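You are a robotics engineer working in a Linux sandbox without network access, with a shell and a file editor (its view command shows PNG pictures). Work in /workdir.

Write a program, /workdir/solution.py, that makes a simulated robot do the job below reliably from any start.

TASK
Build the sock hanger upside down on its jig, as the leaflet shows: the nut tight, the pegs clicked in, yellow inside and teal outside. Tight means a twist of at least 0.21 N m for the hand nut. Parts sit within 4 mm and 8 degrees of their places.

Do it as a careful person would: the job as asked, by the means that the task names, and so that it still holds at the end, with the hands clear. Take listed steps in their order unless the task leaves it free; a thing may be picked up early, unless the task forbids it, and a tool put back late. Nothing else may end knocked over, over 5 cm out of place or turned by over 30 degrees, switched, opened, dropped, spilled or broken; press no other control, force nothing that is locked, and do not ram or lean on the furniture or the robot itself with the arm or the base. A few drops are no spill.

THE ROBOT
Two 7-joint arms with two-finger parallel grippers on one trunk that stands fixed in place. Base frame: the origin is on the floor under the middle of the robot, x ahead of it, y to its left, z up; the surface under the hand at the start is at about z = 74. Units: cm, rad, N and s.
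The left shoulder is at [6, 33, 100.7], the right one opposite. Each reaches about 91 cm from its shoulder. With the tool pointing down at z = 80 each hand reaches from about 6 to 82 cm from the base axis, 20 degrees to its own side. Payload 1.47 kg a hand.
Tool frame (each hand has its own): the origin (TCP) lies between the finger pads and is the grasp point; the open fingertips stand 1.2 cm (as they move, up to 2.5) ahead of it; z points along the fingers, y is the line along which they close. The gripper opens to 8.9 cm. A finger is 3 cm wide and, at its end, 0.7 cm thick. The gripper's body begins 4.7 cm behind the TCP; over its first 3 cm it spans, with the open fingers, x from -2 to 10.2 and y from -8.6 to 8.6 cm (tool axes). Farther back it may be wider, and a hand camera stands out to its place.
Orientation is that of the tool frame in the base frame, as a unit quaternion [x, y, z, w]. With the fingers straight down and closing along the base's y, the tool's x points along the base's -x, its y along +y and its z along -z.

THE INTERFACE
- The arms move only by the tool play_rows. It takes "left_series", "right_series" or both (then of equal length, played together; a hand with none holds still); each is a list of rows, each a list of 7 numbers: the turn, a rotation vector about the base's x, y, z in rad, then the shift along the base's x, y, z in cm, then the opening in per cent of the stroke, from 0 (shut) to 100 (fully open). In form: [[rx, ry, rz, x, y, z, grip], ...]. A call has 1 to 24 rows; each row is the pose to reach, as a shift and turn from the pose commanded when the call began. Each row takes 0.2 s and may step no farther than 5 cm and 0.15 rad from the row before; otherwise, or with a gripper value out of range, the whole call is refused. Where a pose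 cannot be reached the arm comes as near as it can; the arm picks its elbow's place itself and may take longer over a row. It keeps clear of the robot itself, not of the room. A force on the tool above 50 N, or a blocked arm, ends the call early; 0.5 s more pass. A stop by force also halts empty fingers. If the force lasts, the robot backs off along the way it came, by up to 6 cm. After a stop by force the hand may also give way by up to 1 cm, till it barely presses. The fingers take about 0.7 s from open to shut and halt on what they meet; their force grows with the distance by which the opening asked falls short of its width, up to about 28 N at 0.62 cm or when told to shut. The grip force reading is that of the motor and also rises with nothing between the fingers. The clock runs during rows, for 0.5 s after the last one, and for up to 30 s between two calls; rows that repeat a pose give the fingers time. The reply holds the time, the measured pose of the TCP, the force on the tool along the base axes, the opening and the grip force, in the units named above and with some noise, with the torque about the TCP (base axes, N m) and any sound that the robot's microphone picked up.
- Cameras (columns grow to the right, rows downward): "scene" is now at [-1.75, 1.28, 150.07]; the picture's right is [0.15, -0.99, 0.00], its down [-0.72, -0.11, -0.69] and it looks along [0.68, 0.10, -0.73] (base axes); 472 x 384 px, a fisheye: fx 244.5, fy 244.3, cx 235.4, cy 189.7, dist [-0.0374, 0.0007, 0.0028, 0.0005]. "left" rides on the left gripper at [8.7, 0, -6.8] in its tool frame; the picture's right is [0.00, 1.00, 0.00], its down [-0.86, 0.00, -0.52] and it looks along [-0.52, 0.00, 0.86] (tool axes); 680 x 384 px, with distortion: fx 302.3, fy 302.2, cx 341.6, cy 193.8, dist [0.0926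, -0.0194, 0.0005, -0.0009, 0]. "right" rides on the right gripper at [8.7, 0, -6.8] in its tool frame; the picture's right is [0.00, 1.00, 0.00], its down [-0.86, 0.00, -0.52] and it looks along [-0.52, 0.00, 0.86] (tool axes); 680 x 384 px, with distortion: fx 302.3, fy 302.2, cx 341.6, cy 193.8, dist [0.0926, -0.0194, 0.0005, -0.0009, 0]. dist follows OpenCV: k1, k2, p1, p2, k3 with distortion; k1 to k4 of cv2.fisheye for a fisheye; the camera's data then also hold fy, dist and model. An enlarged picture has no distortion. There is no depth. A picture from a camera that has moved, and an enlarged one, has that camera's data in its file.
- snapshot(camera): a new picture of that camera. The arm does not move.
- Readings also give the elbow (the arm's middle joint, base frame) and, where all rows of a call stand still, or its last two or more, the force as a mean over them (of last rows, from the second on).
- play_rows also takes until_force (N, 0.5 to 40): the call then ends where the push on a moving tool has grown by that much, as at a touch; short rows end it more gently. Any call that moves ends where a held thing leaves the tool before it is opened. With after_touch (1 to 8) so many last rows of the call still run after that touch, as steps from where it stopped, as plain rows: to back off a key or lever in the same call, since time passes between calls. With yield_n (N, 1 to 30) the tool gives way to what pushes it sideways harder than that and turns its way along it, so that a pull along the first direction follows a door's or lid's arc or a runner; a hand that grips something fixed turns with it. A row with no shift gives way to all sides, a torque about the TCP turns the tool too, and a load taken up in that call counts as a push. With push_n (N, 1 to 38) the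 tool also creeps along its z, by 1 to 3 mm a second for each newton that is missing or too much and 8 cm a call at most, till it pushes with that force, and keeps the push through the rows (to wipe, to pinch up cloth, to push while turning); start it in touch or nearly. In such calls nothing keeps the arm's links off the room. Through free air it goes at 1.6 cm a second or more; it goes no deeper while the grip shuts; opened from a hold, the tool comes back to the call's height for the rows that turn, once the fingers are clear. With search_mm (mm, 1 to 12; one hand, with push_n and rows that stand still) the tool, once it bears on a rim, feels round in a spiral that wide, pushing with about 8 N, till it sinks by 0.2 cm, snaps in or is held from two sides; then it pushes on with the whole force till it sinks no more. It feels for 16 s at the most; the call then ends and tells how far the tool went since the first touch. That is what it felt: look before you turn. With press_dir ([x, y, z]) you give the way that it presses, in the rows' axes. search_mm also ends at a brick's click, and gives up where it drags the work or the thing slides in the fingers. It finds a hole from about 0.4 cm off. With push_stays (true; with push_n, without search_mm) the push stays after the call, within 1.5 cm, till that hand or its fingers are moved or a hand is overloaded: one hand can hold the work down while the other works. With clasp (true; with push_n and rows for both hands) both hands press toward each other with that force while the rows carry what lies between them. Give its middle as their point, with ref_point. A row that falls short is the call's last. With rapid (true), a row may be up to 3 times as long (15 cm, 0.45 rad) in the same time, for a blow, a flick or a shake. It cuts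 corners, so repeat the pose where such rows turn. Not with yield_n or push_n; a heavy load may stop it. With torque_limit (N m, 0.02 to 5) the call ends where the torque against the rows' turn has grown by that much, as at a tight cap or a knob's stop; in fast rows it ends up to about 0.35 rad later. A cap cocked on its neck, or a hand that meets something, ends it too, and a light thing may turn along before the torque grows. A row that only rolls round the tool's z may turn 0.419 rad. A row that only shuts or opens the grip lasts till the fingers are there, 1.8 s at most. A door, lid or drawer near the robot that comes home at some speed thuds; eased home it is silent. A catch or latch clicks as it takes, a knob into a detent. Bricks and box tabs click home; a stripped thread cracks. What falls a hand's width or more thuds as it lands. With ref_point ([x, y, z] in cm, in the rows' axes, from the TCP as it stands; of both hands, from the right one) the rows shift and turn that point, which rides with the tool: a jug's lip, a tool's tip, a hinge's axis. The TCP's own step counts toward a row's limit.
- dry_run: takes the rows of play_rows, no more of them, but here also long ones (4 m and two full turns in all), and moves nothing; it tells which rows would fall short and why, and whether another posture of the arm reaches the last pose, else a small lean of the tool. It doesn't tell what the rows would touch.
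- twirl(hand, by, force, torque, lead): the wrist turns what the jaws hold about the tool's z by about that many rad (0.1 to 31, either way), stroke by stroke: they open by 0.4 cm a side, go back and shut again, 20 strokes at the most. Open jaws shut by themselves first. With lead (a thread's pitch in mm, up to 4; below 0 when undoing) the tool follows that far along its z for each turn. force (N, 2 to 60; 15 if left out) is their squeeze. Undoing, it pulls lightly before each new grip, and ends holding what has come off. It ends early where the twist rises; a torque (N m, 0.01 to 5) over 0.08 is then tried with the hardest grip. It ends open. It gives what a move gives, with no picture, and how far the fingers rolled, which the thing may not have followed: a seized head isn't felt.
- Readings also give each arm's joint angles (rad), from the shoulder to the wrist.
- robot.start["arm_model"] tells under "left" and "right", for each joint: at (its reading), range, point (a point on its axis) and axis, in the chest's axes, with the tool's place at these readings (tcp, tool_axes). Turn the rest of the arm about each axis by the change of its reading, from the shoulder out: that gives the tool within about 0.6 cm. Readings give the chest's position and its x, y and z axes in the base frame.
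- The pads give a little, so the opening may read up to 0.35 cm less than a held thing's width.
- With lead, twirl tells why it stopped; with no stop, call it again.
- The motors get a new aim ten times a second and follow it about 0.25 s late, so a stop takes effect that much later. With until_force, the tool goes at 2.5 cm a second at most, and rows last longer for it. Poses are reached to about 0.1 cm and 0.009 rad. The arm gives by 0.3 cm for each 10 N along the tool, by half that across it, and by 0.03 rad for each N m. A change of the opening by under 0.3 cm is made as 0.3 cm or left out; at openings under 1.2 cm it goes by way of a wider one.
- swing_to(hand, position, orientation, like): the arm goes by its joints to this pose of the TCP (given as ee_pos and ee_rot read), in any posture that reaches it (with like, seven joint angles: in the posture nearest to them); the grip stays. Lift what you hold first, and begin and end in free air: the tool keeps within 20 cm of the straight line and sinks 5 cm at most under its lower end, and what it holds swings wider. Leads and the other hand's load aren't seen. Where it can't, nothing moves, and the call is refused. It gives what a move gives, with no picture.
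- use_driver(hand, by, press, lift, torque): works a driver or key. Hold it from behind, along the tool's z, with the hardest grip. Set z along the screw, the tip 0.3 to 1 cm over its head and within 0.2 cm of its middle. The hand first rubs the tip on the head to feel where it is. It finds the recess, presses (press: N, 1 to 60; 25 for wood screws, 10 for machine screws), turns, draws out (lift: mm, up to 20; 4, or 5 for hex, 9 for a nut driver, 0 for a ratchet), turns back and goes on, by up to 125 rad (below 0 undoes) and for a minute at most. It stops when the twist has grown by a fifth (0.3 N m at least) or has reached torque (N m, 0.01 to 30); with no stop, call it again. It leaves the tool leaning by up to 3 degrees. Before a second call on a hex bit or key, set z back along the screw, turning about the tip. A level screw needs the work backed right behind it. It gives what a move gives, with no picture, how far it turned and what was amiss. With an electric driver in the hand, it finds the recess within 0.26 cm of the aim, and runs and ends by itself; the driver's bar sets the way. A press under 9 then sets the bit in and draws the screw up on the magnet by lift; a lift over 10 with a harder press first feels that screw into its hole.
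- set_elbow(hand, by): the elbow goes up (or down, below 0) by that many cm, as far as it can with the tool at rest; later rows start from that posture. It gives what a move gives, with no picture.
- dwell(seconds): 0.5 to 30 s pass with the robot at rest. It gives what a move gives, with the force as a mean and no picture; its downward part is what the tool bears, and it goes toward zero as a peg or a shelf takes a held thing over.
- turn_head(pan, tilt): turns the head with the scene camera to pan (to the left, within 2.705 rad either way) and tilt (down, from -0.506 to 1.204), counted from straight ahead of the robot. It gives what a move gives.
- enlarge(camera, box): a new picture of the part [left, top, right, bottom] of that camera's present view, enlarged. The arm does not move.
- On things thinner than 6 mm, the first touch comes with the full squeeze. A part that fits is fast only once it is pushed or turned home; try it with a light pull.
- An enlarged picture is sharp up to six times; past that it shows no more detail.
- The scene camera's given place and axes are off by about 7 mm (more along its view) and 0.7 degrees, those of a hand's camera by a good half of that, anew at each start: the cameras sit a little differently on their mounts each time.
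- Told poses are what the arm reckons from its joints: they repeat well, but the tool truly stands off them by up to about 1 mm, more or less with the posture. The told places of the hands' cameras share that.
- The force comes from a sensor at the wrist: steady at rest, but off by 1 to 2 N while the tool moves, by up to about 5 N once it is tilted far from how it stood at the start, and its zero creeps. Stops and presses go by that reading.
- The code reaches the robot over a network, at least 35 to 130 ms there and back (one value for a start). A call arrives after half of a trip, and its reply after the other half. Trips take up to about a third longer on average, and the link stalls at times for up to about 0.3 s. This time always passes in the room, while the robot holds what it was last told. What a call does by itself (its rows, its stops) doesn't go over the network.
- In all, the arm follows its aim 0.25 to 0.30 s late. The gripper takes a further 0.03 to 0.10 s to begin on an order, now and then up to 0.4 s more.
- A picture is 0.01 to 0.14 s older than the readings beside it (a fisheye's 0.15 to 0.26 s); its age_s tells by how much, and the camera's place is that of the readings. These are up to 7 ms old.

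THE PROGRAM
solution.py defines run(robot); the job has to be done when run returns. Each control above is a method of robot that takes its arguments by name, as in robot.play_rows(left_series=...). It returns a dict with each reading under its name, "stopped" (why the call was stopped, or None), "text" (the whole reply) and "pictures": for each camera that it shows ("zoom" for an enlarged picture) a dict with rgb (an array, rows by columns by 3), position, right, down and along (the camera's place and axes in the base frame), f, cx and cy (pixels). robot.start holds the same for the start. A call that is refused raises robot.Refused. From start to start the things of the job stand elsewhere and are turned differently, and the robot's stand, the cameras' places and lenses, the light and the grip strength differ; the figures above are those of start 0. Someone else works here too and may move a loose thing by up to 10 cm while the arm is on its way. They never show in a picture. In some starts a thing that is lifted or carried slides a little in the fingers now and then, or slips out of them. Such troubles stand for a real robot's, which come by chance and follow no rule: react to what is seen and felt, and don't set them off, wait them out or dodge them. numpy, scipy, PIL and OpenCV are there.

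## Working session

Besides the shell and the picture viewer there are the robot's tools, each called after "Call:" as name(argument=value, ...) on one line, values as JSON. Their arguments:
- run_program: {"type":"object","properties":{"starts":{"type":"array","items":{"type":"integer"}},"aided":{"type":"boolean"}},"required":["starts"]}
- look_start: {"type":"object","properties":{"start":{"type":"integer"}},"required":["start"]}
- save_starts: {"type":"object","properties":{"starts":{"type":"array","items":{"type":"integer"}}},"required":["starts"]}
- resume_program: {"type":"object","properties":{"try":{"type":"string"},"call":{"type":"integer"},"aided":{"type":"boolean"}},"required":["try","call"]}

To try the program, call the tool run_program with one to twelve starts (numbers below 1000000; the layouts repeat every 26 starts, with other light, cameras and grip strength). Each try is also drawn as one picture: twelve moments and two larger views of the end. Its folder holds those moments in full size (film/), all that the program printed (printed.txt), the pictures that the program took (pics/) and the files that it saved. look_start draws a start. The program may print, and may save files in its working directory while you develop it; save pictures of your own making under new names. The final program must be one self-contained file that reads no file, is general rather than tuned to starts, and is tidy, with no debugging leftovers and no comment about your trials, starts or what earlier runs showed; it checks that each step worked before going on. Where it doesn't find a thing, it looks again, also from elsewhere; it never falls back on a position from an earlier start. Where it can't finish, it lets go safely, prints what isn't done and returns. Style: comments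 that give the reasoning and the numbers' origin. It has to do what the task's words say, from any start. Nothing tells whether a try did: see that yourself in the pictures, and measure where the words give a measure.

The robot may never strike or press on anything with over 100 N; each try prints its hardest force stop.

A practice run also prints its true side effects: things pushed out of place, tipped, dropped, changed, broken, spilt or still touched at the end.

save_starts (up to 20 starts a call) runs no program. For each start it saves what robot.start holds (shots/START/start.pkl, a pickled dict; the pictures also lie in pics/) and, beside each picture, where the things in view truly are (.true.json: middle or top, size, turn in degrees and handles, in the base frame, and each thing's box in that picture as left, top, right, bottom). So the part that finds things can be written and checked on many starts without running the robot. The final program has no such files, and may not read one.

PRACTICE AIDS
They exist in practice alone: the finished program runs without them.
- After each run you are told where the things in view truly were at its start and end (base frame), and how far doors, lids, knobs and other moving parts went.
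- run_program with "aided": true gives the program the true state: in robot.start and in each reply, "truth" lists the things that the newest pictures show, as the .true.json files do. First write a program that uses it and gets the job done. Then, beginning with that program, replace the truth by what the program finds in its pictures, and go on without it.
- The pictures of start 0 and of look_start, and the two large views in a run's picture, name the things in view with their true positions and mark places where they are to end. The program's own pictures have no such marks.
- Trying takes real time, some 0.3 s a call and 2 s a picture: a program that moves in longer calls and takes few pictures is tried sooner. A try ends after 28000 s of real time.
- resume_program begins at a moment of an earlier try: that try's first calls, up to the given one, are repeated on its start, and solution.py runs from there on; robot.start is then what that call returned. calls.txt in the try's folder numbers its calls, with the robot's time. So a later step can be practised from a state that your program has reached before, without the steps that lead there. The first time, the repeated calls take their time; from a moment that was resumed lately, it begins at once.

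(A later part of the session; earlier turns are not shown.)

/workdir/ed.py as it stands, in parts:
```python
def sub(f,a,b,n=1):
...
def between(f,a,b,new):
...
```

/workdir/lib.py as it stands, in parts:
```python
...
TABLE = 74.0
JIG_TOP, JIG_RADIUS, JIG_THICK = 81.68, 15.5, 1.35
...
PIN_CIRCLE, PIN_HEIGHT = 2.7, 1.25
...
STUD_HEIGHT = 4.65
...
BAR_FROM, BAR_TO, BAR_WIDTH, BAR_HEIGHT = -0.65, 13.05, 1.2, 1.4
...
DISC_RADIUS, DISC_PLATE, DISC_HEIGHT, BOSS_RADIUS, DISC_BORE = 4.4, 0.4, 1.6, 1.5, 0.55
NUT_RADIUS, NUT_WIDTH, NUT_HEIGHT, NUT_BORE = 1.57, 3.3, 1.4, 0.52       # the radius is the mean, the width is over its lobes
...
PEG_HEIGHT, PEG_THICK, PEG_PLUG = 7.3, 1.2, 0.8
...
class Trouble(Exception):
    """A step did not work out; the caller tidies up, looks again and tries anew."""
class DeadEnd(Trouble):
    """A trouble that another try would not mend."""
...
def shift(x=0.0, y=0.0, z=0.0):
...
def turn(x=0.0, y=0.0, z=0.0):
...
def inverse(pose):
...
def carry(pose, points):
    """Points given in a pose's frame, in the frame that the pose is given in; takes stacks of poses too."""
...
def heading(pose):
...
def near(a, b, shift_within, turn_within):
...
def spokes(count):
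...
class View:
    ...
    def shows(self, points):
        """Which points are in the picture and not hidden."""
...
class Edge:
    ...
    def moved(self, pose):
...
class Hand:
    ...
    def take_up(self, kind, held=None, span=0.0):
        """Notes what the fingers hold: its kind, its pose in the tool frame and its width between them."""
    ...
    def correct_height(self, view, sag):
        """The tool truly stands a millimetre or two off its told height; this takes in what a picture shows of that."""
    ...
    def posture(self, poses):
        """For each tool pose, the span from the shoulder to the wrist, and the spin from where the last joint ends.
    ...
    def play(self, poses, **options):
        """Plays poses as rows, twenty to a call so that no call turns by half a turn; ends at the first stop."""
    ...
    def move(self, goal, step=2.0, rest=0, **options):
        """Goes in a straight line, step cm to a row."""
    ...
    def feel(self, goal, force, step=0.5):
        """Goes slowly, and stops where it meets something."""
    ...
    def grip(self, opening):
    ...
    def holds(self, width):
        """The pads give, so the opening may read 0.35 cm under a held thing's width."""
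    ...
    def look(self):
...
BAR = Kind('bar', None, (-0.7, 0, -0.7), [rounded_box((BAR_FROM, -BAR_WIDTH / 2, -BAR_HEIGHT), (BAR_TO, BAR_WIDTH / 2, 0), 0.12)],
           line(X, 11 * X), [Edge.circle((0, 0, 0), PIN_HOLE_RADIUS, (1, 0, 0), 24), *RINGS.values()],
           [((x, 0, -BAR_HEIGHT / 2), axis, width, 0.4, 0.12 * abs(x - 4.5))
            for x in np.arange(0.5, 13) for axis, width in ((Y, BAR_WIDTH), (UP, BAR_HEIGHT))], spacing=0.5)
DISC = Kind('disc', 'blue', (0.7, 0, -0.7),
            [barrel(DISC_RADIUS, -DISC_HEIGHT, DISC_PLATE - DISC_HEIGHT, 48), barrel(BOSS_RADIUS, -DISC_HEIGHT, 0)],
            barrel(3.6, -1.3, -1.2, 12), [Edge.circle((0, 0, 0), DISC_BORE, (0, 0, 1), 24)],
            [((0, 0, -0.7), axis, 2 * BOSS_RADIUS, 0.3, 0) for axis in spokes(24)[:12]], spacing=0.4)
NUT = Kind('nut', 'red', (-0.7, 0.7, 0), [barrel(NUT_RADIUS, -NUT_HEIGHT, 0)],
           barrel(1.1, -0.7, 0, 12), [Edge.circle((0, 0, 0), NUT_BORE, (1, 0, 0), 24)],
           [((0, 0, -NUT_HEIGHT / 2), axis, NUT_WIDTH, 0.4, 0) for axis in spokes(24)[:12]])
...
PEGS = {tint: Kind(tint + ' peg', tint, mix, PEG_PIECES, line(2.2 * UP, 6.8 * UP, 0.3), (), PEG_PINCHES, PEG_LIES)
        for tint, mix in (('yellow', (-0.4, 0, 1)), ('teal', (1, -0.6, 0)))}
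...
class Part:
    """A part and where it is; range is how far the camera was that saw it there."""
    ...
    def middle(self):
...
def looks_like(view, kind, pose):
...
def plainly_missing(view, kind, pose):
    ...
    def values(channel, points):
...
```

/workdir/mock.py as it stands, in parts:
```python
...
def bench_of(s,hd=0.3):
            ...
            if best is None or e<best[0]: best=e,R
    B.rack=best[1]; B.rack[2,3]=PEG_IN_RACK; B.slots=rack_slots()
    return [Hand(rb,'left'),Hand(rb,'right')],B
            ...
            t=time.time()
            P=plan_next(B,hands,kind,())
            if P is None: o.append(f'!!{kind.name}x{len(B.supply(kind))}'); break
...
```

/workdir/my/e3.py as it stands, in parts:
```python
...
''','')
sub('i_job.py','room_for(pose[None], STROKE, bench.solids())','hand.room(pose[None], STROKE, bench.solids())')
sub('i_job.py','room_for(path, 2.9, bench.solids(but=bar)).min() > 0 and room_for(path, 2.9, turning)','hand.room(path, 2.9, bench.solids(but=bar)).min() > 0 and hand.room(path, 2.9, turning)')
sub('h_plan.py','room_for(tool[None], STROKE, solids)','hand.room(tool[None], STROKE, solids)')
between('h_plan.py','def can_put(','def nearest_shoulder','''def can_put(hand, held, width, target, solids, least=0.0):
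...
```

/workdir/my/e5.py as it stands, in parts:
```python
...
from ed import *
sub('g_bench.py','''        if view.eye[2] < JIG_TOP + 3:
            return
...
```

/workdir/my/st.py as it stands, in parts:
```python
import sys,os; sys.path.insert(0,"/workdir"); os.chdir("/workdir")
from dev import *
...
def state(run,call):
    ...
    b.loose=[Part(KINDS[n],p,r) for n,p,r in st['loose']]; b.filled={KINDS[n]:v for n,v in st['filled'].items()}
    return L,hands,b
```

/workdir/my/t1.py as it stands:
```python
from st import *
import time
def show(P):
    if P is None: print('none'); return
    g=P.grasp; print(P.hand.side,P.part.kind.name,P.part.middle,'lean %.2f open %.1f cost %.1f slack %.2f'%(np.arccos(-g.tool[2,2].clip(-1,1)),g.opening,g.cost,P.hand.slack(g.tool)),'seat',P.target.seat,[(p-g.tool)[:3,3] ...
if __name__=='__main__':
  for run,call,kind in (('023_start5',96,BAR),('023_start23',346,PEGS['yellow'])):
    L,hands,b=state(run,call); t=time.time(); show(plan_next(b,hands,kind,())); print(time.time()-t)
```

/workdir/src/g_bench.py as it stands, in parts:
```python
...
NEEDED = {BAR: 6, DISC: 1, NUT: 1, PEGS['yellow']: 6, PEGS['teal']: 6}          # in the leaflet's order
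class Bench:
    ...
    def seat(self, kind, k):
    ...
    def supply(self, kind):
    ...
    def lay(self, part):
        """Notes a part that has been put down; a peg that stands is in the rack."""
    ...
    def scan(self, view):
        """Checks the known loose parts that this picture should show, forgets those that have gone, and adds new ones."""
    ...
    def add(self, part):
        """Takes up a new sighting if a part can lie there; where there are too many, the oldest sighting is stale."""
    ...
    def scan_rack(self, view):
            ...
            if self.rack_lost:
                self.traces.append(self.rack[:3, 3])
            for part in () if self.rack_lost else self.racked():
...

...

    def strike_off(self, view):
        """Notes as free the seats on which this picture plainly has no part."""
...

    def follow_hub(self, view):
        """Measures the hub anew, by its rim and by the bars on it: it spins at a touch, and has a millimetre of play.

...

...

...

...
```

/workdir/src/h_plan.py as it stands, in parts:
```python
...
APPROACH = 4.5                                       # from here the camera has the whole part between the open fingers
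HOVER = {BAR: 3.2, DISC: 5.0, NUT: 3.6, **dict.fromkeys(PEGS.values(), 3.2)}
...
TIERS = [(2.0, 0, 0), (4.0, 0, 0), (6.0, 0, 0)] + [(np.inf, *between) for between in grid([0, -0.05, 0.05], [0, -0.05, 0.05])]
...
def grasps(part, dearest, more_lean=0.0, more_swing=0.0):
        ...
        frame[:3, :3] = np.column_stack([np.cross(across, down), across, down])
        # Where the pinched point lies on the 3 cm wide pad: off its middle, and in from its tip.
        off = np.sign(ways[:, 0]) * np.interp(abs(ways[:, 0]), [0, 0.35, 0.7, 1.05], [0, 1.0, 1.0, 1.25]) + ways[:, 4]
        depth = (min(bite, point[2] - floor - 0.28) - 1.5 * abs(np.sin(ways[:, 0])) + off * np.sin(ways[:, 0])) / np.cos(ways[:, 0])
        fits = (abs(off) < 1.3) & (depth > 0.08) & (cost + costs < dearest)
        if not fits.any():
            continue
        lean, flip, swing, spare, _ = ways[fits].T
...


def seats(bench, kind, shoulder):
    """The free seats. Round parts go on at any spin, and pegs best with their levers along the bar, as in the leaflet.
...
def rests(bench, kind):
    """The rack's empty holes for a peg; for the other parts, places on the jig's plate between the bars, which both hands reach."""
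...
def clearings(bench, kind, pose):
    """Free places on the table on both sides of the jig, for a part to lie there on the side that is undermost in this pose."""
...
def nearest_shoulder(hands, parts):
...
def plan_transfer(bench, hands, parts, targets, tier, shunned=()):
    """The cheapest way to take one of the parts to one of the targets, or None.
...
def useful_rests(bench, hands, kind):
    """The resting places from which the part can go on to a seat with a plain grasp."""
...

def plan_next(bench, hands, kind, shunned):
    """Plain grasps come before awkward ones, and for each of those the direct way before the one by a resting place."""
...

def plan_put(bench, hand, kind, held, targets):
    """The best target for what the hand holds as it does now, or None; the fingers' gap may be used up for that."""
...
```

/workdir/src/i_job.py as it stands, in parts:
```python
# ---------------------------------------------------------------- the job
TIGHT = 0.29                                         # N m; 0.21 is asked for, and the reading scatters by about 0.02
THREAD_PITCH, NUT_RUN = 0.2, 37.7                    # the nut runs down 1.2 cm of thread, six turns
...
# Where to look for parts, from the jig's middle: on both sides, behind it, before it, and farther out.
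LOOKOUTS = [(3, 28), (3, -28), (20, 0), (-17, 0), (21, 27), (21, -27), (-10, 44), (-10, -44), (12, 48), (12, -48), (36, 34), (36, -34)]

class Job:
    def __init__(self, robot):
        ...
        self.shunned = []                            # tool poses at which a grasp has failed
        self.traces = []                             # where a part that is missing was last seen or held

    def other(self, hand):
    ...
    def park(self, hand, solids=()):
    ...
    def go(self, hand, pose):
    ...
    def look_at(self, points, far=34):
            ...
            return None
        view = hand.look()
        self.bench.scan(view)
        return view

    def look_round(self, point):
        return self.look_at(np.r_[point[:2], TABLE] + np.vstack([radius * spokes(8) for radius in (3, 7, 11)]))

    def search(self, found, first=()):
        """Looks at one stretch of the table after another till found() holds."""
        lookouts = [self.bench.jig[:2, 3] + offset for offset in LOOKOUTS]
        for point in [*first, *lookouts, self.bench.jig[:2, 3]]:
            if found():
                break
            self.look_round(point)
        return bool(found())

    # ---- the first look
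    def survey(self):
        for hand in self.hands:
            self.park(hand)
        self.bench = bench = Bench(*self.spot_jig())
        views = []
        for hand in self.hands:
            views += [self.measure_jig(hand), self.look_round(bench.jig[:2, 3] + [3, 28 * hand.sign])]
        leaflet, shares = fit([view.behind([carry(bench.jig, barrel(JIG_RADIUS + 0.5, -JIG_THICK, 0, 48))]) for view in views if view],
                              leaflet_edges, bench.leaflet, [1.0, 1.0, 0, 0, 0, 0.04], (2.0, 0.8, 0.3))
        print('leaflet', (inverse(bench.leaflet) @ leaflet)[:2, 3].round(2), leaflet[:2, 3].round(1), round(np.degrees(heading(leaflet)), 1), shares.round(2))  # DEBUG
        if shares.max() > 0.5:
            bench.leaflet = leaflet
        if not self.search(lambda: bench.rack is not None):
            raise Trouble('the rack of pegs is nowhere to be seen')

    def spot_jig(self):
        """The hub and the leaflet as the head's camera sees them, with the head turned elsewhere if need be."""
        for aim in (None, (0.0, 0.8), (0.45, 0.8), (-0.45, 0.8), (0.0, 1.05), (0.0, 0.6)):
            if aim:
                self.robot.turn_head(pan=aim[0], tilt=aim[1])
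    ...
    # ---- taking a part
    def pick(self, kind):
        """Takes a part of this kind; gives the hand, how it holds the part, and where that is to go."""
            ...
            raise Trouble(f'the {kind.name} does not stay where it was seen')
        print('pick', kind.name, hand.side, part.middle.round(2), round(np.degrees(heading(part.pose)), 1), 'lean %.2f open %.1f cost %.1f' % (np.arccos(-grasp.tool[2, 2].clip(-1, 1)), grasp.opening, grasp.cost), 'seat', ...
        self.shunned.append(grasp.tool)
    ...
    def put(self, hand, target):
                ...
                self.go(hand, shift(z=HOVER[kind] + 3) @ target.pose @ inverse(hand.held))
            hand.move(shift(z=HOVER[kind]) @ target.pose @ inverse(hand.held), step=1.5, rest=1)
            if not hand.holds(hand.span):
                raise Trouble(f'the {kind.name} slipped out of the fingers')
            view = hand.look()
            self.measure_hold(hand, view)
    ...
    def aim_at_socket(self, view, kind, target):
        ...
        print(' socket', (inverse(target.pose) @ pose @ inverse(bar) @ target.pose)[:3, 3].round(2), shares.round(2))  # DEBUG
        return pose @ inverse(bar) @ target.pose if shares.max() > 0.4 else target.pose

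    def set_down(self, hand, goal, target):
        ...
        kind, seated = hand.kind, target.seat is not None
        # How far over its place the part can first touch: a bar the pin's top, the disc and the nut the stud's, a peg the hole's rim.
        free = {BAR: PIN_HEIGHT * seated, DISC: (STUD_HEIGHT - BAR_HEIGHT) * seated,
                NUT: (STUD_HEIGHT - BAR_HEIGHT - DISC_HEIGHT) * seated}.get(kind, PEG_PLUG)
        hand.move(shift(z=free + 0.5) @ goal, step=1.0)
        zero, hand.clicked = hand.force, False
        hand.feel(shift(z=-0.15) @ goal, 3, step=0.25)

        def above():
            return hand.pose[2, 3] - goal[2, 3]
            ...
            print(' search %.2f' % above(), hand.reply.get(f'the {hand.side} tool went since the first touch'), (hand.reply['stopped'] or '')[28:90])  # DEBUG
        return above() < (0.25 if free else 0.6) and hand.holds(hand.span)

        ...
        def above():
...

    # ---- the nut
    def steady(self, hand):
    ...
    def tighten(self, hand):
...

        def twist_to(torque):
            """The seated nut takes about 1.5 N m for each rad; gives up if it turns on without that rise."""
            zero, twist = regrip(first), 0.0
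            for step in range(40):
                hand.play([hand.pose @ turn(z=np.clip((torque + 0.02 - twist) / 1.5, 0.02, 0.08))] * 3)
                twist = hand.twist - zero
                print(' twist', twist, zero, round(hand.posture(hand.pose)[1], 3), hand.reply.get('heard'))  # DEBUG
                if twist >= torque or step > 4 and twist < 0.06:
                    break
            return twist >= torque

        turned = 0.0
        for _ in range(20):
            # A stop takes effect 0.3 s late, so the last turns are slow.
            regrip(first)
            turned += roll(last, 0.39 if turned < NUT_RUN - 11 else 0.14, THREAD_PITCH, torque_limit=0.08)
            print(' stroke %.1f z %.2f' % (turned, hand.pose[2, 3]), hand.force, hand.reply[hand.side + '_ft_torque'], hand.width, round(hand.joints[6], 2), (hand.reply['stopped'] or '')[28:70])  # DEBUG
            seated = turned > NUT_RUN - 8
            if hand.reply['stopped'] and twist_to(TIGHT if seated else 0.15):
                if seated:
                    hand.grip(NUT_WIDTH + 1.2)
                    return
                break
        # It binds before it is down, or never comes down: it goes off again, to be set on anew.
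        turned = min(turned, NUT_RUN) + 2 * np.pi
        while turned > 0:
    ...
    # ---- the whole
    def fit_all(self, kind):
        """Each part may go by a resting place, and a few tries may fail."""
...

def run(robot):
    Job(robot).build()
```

```bash
cd /workdir; cat > my/e6.py <<'E'
import sys; sys.path.insert(0,'/workdir')
from ed import *
between('h_plan.py','''        # Where the pinched point lies on the 3 cm''','''        if not fits.any():''','''        # Where the pinched point lies on the 3 cm wide pad: off its middle, and in from its tip.
        bite, sine, cosine = min(bite, point[2] - floor - 0.28), np.sin(ways[:, 0]), np.cos(ways[:, 0])
        off = np.sign(sine) * np.maximum(np.minimum(3 * abs(sine), 1.0), 1.5 - (bite - 0.1 * cosine) / (abs(sine) + 1e-6)) + ways[:, 4]
        depth = (bite - 1.5 * abs(sine) + off * sine) / cosine
        fits = (abs(off) < 1.3) & (depth > 0.08) & (cost + costs < dearest)
''')
between('h_plan.py','def plan_next(','def plan_put(','''def plan_next(bench, hands, parts, shunned):
    """For each tier of grasps the direct way comes before the one by a resting place; any free place is the last resort."""
    kind = parts[0].kind
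    goals = seats(bench, kind, nearest_shoulder(hands, parts))
    stops = functools.lru_cache(maxsize=None)(lambda: useful_rests(bench, hands, kind))
    for tier in TIERS:
        plan = plan_transfer(bench, hands, parts, goals, tier, shunned) or plan_transfer(bench, hands, parts, stops(), tier, shunned)
        for part in parts if tier[0] == np.inf else ():
            plan = plan or plan_transfer(bench, hands, [part], clearings(bench, kind, part.pose), tier, shunned)
        if plan:
            return plan
    return None


''')
sub('i_job.py','''        self.traces = []                             # where a part that is missing was last seen or held
''','')
sub('i_job.py','''LOOKOUTS = [(3, 28), (3, -28), (20, 0), (-17, 0), (21, 27), (21, -27), (-10, 44), (-10, -44), (12, 48), (12, -48), (36, 34), (36, -34)]''',
'''LOOKOUTS = [(3, 28), (3, -28), (20, 0), (-17, 0), (21, 27), (21, -27), (-10, 44), (-10, -44), (12, 48), (12, -48), (36, 34), (36, -34), (0, 0)]
LOOKOUTS += [tuple(far * ray[:2]) for far, count in ((19, 8), (9, 3), (36, 10)) for ray in spokes(count) if far * ray[0] > -22]      # once more, from elsewhere''')
between('i_job.py','    def search(self','    # ---- the first look','''    def search(self, found):
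        """Follows the traces of what is missing, and looks at one stretch of the table after another, till found() holds."""
        bench, visited = self.bench, []
        lookouts = [bench.jig[:2, 3] + offset for offset in LOOKOUTS]
        while not found() and lookouts:
            point = bench.traces.pop()[:2] if bench.traces else lookouts.pop(0)
            if all(np.linalg.norm(point - other) > 3 for other in visited):
                visited.append(point)
                self.look_round(point)
        return bool(found())

    def inspect(self):
        """Looks over the hanger from above, and closer where that leaves a doubt; frees the seats that plainly have no part."""
        bench = self.bench
        doubts = [(kind, k) for kind in (PEGS.values() if bench.filled[DISC] else [BAR]) for k in sorted(bench.filled[kind])]
        points, far = carry(bench.jig, 14 * spokes(12)), 40
        for _ in range(5):
            view = self.look_at(points, far)
            if view:
                bench.follow_hub(view)
                doubts = [doubt for doubt in doubts if not bench.confirm(view, *doubt)]
            print(' inspect', view is not None, [(kind.name, k) for kind, k in doubts], round(np.degrees(heading(bench.hub)), 1), np.degrees(bench.swing).round(1))  # DEBUG
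            if not doubts:
                return
            doubts = doubts[1:] + doubts[:1]
            points, far = carry(bench.seat(*doubts[0]), doubts[0][0].face), 26

''')
between('g_bench.py','    def strike_off','    def follow_hub','''    def confirm(self, view, kind, k):
        """Tells whether the picture settles that the part is on its seat or is not; if it is not, the seat counts as free."""
        pose = self.seat(kind, k)
        if plainly_missing(view, kind, pose):
            self.filled[kind].remove(k)
            self.traces.append(pose[:3, 3])
        return k not in self.filled[kind] or looks_like(view, kind, pose)

''')
sub('i_job.py','lambda: bench.rack is not None','lambda: not bench.rack_lost')
between('i_job.py','    def pick(self, kind):',"        print('pick'",'''    def plan(self, kind):
        """Parts on the jig go first, since they are in the way; a closer look may show room where a far one shows none."""
        bench = self.bench
        for _ in range(2):
            if not self.search(lambda: bench.supply(kind)):
                raise DeadEnd(f'no {kind.name} is to be seen')
            for parts in ([part for part in bench.supply(kind) if part.middle[2] > JIG_TOP], bench.supply(kind)):
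                plan = parts and plan_next(bench, self.hands, parts, self.shunned)
                if plan:
                    return plan
            self.look_at(carry(bench.supply(kind)[0].pose, kind.face), 22)
        raise DeadEnd(f'no {kind.name} can be reached')

    def approach(self, kind):
        """Brings a hand to just before a part and gives the plan; the last look is from there, since a part may be moved."""
        bench, looked = self.bench, None
        for looks in itertools.count():
            plan = self.plan(kind)
            hand, ready = plan.hand, plan.grasp.tool @ shift(z=-APPROACH)
            if hand is looked and near(hand.pose, ready, 1.6, 0.2) and not hand.parked:
                return plan
            hand.opening = plan.grasp.opening
            self.go(hand, ready)
            if looks == 5:
                return plan                          # the views disagree, so the fingers have to tell
            bench.scan(hand.look())
            looked = hand
            if all(np.linalg.norm(other.middle - plan.part.middle) > 2 for other in bench.supply(kind)):
                bench.traces.append(plan.part.middle)

    def pick(self, kind):
        """Takes a part of this kind; gives the hand, and where the part is to go."""
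        bench, plan = self.bench, self.approach(kind)
        hand, part, grasp = plan[:3]
        ready = grasp.tool @ shift(z=-APPROACH)
''')
sub('i_job.py','self.traces.append','self.bench.traces.append',0)
sub('i_job.py','''            self.bench.traces.append(part.middle)
            raise Trouble(f'the {kind.name} was not''','''            bench.traces.append(part.middle)
            raise Trouble(f'the {kind.name} was not''')
sub('i_job.py','''            hand.move(shift(z=HOVER[kind]) @ target.pose @ inverse(hand.held), step=1.5, rest=1)
            if not hand.holds(hand.span):
                raise Trouble(f'the {kind.name} slipped out of the fingers')
''','''            stopped = hand.move(shift(z=HOVER[kind]) @ target.pose @ inverse(hand.held), step=0.75, rest=1, until_force=8)
            if not hand.holds(hand.span):
                raise Trouble(f'the {kind.name} slipped out of the fingers')
            if stopped:
                raise Trouble(f'the {kind.name} met something over its place')
''')
sub('i_job.py','''        return pose @ inverse(bar) @ target.pose if shares.max() > 0.4 else target.pose
''','''        if shares.max() < 0.4 and view.shows(carry(bar, ring.points)).mean() > 0.5:
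            raise Trouble('the socket is not where it should be')
        return pose @ inverse(bar) @ target.pose if shares.max() > 0.4 else target.pose
''')
between('i_job.py','        # How far over its place the part can first touch',"        def above():",'''        # How far over its place the part can first touch: a bar the pin's top, the disc and the nut the stud's, a peg the hole's rim.
        free = {BAR: PIN_HEIGHT * seated, DISC: (STUD_HEIGHT - BAR_HEIGHT) * seated,
                NUT: (STUD_HEIGHT - BAR_HEIGHT - DISC_HEIGHT) * seated}.get(kind, PEG_PLUG * (target.pose[2, 2] > 0.9))
        hand.move(shift(z=max(free, 0.7) + 0.5) @ goal, step=1.0)
        zero, hand.clicked = hand.force, False
        hand.feel(shift(z=-0.15 if free else -0.6) @ goal, 3, step=0.25)

''')
sub('i_job.py','''        if not hand.holds(hand.span):
            return False
        if seated and kind in PEGS''','''        if not hand.holds(hand.span) or above() > max(free, 0.7) + 0.4:
            return False
        if seated and kind in PEGS''')
sub('i_job.py','return above() < (0.25 if free else 0.6) and hand.holds(hand.span)','return (above() < 0.25 or not free) and hand.holds(hand.span)')
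between('i_job.py','''        view = hand.look()
        if target.seat is None:''','    # ---- the nut','''        view = hand.look()
        if target.seat is None:
            bench.lay(Part(kind, target.pose))
            bench.traces.append(target.pose[:3, 3])
            bench.scan(view)
            return
        bench.filled[kind].add(target.seat)
        hand.correct_height(view, bench.follow_hub(view))
        print(' after', looks_like(view, kind, bench.seat(kind, target.seat)), bench.hub[:2, 3].round(2), round(np.degrees(heading(bench.hub)), 1), 'sag %.2f' % hand.sag, 'swing', np.degrees(bench.swing).round(1))  # DEBUG
        if not looks_like(view, kind, bench.seat(kind, target.seat)):
            view = self.look_at(carry(bench.seat(kind, target.seat), kind.face), 26)
            if view:
                bench.follow_hub(view)
                bench.confirm(view, kind, target.seat)
        if target.seat not in bench.filled[kind]:
            raise Trouble(f'the {kind.name} did not stay on')

    def tidy(self):
        """After a trouble: lays down a part that is still held, to be taken anew, and notes where one was lost."""
        bench = self.bench
        for hand in self.hands:
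            for _ in range(3):
                if hand.kind and hand.holds(hand.span):
                    with contextlib.suppress(Trouble):
                        hand.feel(shift(z=3) @ hand.pose, 5)
                        targets = rests(bench, hand.kind) + clearings(bench, hand.kind, hand.pose @ hand.held)
                        self.place(hand, plan_put(bench, hand, hand.kind, hand.held, targets))
            if hand.kind:
                bench.traces.append((hand.pose @ hand.held)[:3, 3])
                with contextlib.suppress(Trouble):
                    if hand.holds(hand.span):        # no place would do, so it goes down on whatever is beneath
                        hand.feel(shift(z=TABLE - hand.pose[2, 3]) @ hand.pose, 3)
                        self.release(hand)
                hand.take_up(None)

''')
between('i_job.py','        def twist_to(torque):','        turned = 0.0','''        def twist_to(torque):
            """The seated nut takes about 1.5 N m for each rad, but the pads may roll over a lobe before they bite again.

            Gives the highest twist; gives up if the nut turns on without that rise.
            """
            zero, peak = regrip(first), 0.0
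            for step in range(40):
                hand.play([hand.pose @ turn(z=np.clip((torque + 0.02 - peak) / 1.5, 0.035, 0.08))] * 3)
                peak = max(peak, hand.twist - zero)
                print(' twist', hand.twist - zero, zero, round(hand.posture(hand.pose)[1], 3), hand.reply.get('heard'))  # DEBUG
                if peak >= torque or step > 4 and peak < 0.06:
                    break
            return peak

''')
between('i_job.py',"            seated = turned > NUT_RUN - 8","        # It binds before",'''            seated = turned > NUT_RUN - 8
            twist = twist_to(TIGHT if seated else 0.15) if hand.reply['stopped'] else 0.0
            if seated and twist >= TIGHT_ENOUGH:
                hand.grip(NUT_WIDTH + 1.2)
                return
            if not seated and twist >= 0.15:
                break
''')
sub('i_job.py','''TIGHT = 0.29                                         # N m; 0.21 is asked for, and the reading scatters by about 0.02''','''TIGHT, TIGHT_ENOUGH = 0.29, 0.25                     # N m; 0.21 is asked for, and the reading scatters by about 0.02''')
between('i_job.py','    def fit_all(self, kind):','def run(robot)','''    def assemble(self):
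        """Fits part after part in the leaflet's order; a part may go by a resting place, and a few tries may fail."""
        bench, troubles = self.bench, 0
        for _ in range(3 * sum(NEEDED.values())):
            kind = next((kind for kind in NEEDED if bench.lacking(kind)), None)
            if kind is None:
                return
            try:
                self.place(*self.pick(kind))
                if not bench.lacking(kind) and NEEDED[kind] > 1:
                    self.inspect()
            except Trouble as trouble:
                troubles += 1
                if isinstance(trouble, DeadEnd) or troubles > 12:
                    raise
                print('Trouble:', trouble)
                self.tidy()
                self.inspect()
                self.search(lambda: len(bench.supply(kind)) >= bench.lacking(kind))
        raise DeadEnd('it took too many tries')

    def build(self):
        try:
            self.survey()
            self.assemble()
            print('The sock hanger is built.')
        except Exception as trouble:                 # whatever it is, the hands still have to let go and draw back
            print(__import__('traceback').format_exc()[-900:])  # DEBUG
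            self.tidy()
            lacking = {kind.name: self.bench.lacking(kind) if self.bench else count for kind, count in NEEDED.items()}
            print(f'Not finished: {trouble}. Still to be fitted:', ', '.join(f'{count} x {name}' for name, count in lacking.items() if count))
        for hand in self.hands:
            with contextlib.suppress(Trouble):
                self.park(hand)


''')
E
python3 my/e6.py; sed -i 's/plan_next(B,hands,kind,())/plan_next(B,hands,B.supply(kind),())/; s/B.slots=rack_slots()$/B.slots=rack_slots(); B.rack_lost=False/' mock.py; sed -i 's/plan_next(b,hands,kind,())/plan_next(b,hands,b.supply(kind),())/' my/t1.py; sed -i "s/    return L,hands,b/    b.rack_lost=st['bench'].get('rack_lost',False)\n    return L,hands,b/" my/st.py; ./build.sh rec.py; python3 my/t1.py; (python3 mock.py 0 1 2 3 4 5 6 7 8 9 10 11 12 > my/m1.txt &  python3 mock.py 13 14 15 16 17 18 19 20 21 22 23 24 25 > my/m2.txt; wait); cat my/m1.txt my/m2.txt
```

```text
right bar [82.317 -2.463 74.7  ] lean 1.05 open 2.9 cost 2.1 slack 0.59 seat None [array([0. , 0. , 0.3]), array([0. , 0. , 1.3])]
0.2708718776702881
left yellow peg [42.712  2.941 78.35 ] lean 0.00 open 2.2 cost 2.7 slack 24.29 seat 5 [array([0.  , 0.  , 1.05]), array([-1.299, -0.75 ,  2.55 ])]
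4.911371946334839
0 bL bL bL bL bL bL dRl0.45 nR yR yR yR yR yR yR tRl0.15 tRl0.15 tR tR tR tR 1s
1 bL bLa3 bL bL bR bRl0.60 dR nR yR yR yR yR yR yR tR tR tR tR tR tR 1s
2 bL bLl0.15a1 bL bL bL bLl0.75a2>rest bL dRl0.30 nR yRl0.45 yLl0.15 yLl0.30 yLl0.45 yLl0.45 yR tLl0.45 tLl0.60 tLl0.75 tR tR tR 3s
3 bL bLa2 bLa3 bL bL bL dR nR yR yR yR yR yRl0.30 yL tL tLl0.15 tLl0.15 tLl0.30 tL tLl0.15 1s
4 bL bL bL bL bL bR dR nR yR yR yR yR yR yR tR tR tR tR tR tLl0.15 1s
5 bL bLl0.15 bL bL bRl0.90s0.1>rest bR bLl0.90s0.9 dRl0.15 nR yRl0.30 yRl0.30 yR yR yR yR tRl0.45 tRl0.45 tR tR tR tR 2s
6 bRa2 bL bL bLa2 bL bLl1.05a3>rest(4s) bL dR nR yR yR yR yR yR yR tR tR tR tR tR tR 5s
7 bRa2 bRl0.75 bL bL bLl0.15 bLl0.60 dR nR yRl0.30 yRl0.30 yR yR yR yR tRl0.45 tRl0.45 tR tR tR tR 1s
8 bR bRl0.30a2 bLl0.60 bL bLl0.30 bLl0.75s0.6 dRl0.45 nRl0.45a3>rest(4s) nR yRl0.15 yRl0.15 yR yR yR yR tRl0.45 tRl0.45 tR tR tR tR 5s
9 bL bL bL bL bLl0.75>rest bL dLl0.15 nL yL yL yL yL yL yL tL tL tL tL tL tL 2s
10 bL bL bL bL bL bLl0.45 dR nR yR yR yR yR yR yR tL tL tL tL tLl0.15 tLl0.30 1s
11 bL bL bL bL bL>rest bL bRl0.45a2>rest bR dR nR yR yR yR yR yR yR tRl0.30 tRl0.15 tR tR tR tR 4s
12 bL bL bL bL bLl0.30 bLl0.45s0.1a2>rest(14s) bL dR nR yR yR yR yR yR yR tR tR tRl0.15 tR tR tRl0.15 15s
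13 bR bRl0.45 bLl0.15 bL bLl0.75 bLl1.05a3 dRl0.30 nR yRl0.30 yRl0.30 yRl0.15 yR yR yR tRl0.60 tRl0.45 tRl0.30 tR tR tR 2s
14 bRl0.15 bR bRl0.60 bRl0.60 bL bLl0.75>rest bRl0.15 dRl0.30 nRl0.15a0>rest nR yR yR yR yR yR yRl0.15 tRl0.30 tRl0.30 tR tR tR tR 3s
15 bL bL bL bL bRl0.45a2>rest bR bRl1.05a3>rest(4s) bR dR nR yR yR yR yR yR yR tR tR tR tR tR tR 7s
16 bR bL bL bL bL bL dR nR yR yR yR yR yR yR tRl0.15 tR tR tR tR tR 1s
17 bL bL bL bL bLl0.75 bLl0.15>rest bL dLl0.45 nR yRl0.30 yRl0.15 yR yR yR yR tL tL tL tL tL tL 3s
18 bLl0.15a3 bL bL bLl0.60 bLl0.45 bLl0.15s0.1a3>rest bL dRl0.15 nR yRl0.45 yRl0.45 yRl0.45 yR yR yR tRl0.75 tRl0.75 tRl0.60 tR tR tR 3s
19 bR bRl0.30 bLl0.30 bL bLl0.90 bRl0.75s0.6a5(13s) dRl0.15 nR yRl0.15 yR yR yR yR yR tRl0.45 tRl0.30 tRl0.30 tR tR tR 14s
20 bL bL bL bLa3 bLl0.15 bL>rest bLl0.15 dR nRl0.75>rest nR yRl0.45 yL yLl0.15 yLl0.30 yLl0.15a2 yLl0.15a2 tLl0.60 tLl0.75 tRl0.45 tR tR tRl0.15 6s
21 bRa2 bR bRl0.45 bRl0.45 bL bLl0.30>rest bL dRl0.45 nR yRl0.15 yR yR yR yR yR tRl0.45 tRl0.30 tRl0.30 tR tR tR 2s
22 bR bRl0.15 bR bRl0.30 bL bLl0.60a2 dR nR yR yR yR yRl0.15 yRl0.45 yRl0.45 tR tR tR tR tR tR 1s
23 bL bL bL bL bLl0.45 bL dR nRl0.60a3>rest nR yL yL yL yL yLl0.15 yLs0.3a1(9s) tL tL tL tL tL tL 13s
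24 bL bL bL bL bLl0.30 bLl0.60 dR nR>rest nR yRl0.30 yRl0.30 yR yR yR yR tRl0.45 tLl0.15 tLl0.30 tLl0.45 tR tR 3s
25 bL bL bL bL bRa3 bLl0.45 dR nR yR yR yR yR yR yR tRl0.15 tRl0.15 tR tR tR tR 1s
```

```bash
cd /workdir && ls && cat build.sh && wc -l src/*.py && cat rec.py
```

```text
__pycache__
base.py
build.sh
c2.py
c3.py
c4.py
c5.py
cal1.py
dev.py
ed.py
evb.py
ex1.py
ex2.py
ex3.py
ex4.py
ex5.py
ex6.py
ex7.py
exlib.py
feas.py
fg.py
geo.py
lay.py
lay2.py
lib.py
mock.py
mont.py
my
p.sh
pics
rec.py
res.sh
runs
shots
solution.py
src
start0
sum.py
sw.py
t.py
t2.py
t3.py
tools_show.py
top.py
tr.py
why.py
#!/bin/bash
# usage: build.sh [extra dev file ...]
cd /workdir; cat src/[a-m]_*.py "$@" > solution.py; cat src/[a-m]_*.py > lib.py; python3 -m py_compile solution.py
   137 src/a_head.py
   197 src/b_view.py
   293 src/c_hand.py
   117 src/d_parts.py
    71 src/e_jig.py
   193 src/f_spot.py
   214 src/g_bench.py
   226 src/h_plan.py
   529 src/i_job.py
  1977 total


import pickle as _pk, traceback as _tb, time as _tm
_KINDS={k.name:k for k in NEEDED}
class Rec:
    def __init__(s,robot):
        s._r=robot; s.start=robot.start; s.Refused=robot.Refused; s.log=[('start',{},robot.start)]; s.states={}; s.base=0
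        if '_STATE' in globals():
            st=_pk.loads(_STATE); s.base=st['call']; s.start=dict(s.dwell(seconds=0.5)); s.start['arm_model']=st['arm_model']
    def __getattr__(s,name):
        f=getattr(s._r,name)
        def g(**k):
            r=f(**k); s.log.append((name,k,r)); return r
        return g
def _dump(job):
    b=job.bench; R=job.robot; call=len(R.log)-1+R.base
    R.states[call]=_pk.dumps(dict(call=call,arm_model=R.start['arm_model'],hands=[(h.mount,h.sag,h.parked,h.opening) for h in job.hands],
        bench={k:v for k,v in b.__dict__.items() if k not in('loose','filled')},loose=[(p.kind.name,p.pose,p.range) for p in b.loose],filled={k.name:v for k,v in b.filled.items()}))
    return call
def _load(job):
    st=_pk.loads(_STATE); b=job.bench=Bench(np.zeros(3),np.eye(4)); b.__dict__.update(st['bench'])
    b.loose=[Part(_KINDS[n],p,r) for n,p,r in st['loose']]; b.filled={_KINDS[n]:v for n,v in st['filled'].items()}
    for h,(h.mount,h.sag,h.parked,h.opening) in zip(job.hands,st['hands']): h.note(h.reply)
_transfer=Job.pick
def _tr(self,kind):
    print('@',_dump(self),kind.name,'cpu %.0f'%_tm.process_time()); return _transfer(self,kind)
Job.pick=_tr
if '_STATE' in globals(): Job.survey=_load
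_run=run
def run(robot):
    robot=Rec(robot)
    try: _run(robot)
    except Exception: print(_tb.format_exc()[-1500:])
    finally:
        _pk.dump(robot.log,open('log.pkl','wb')); _pk.dump(robot.states,open('states.pkl','wb'))
```

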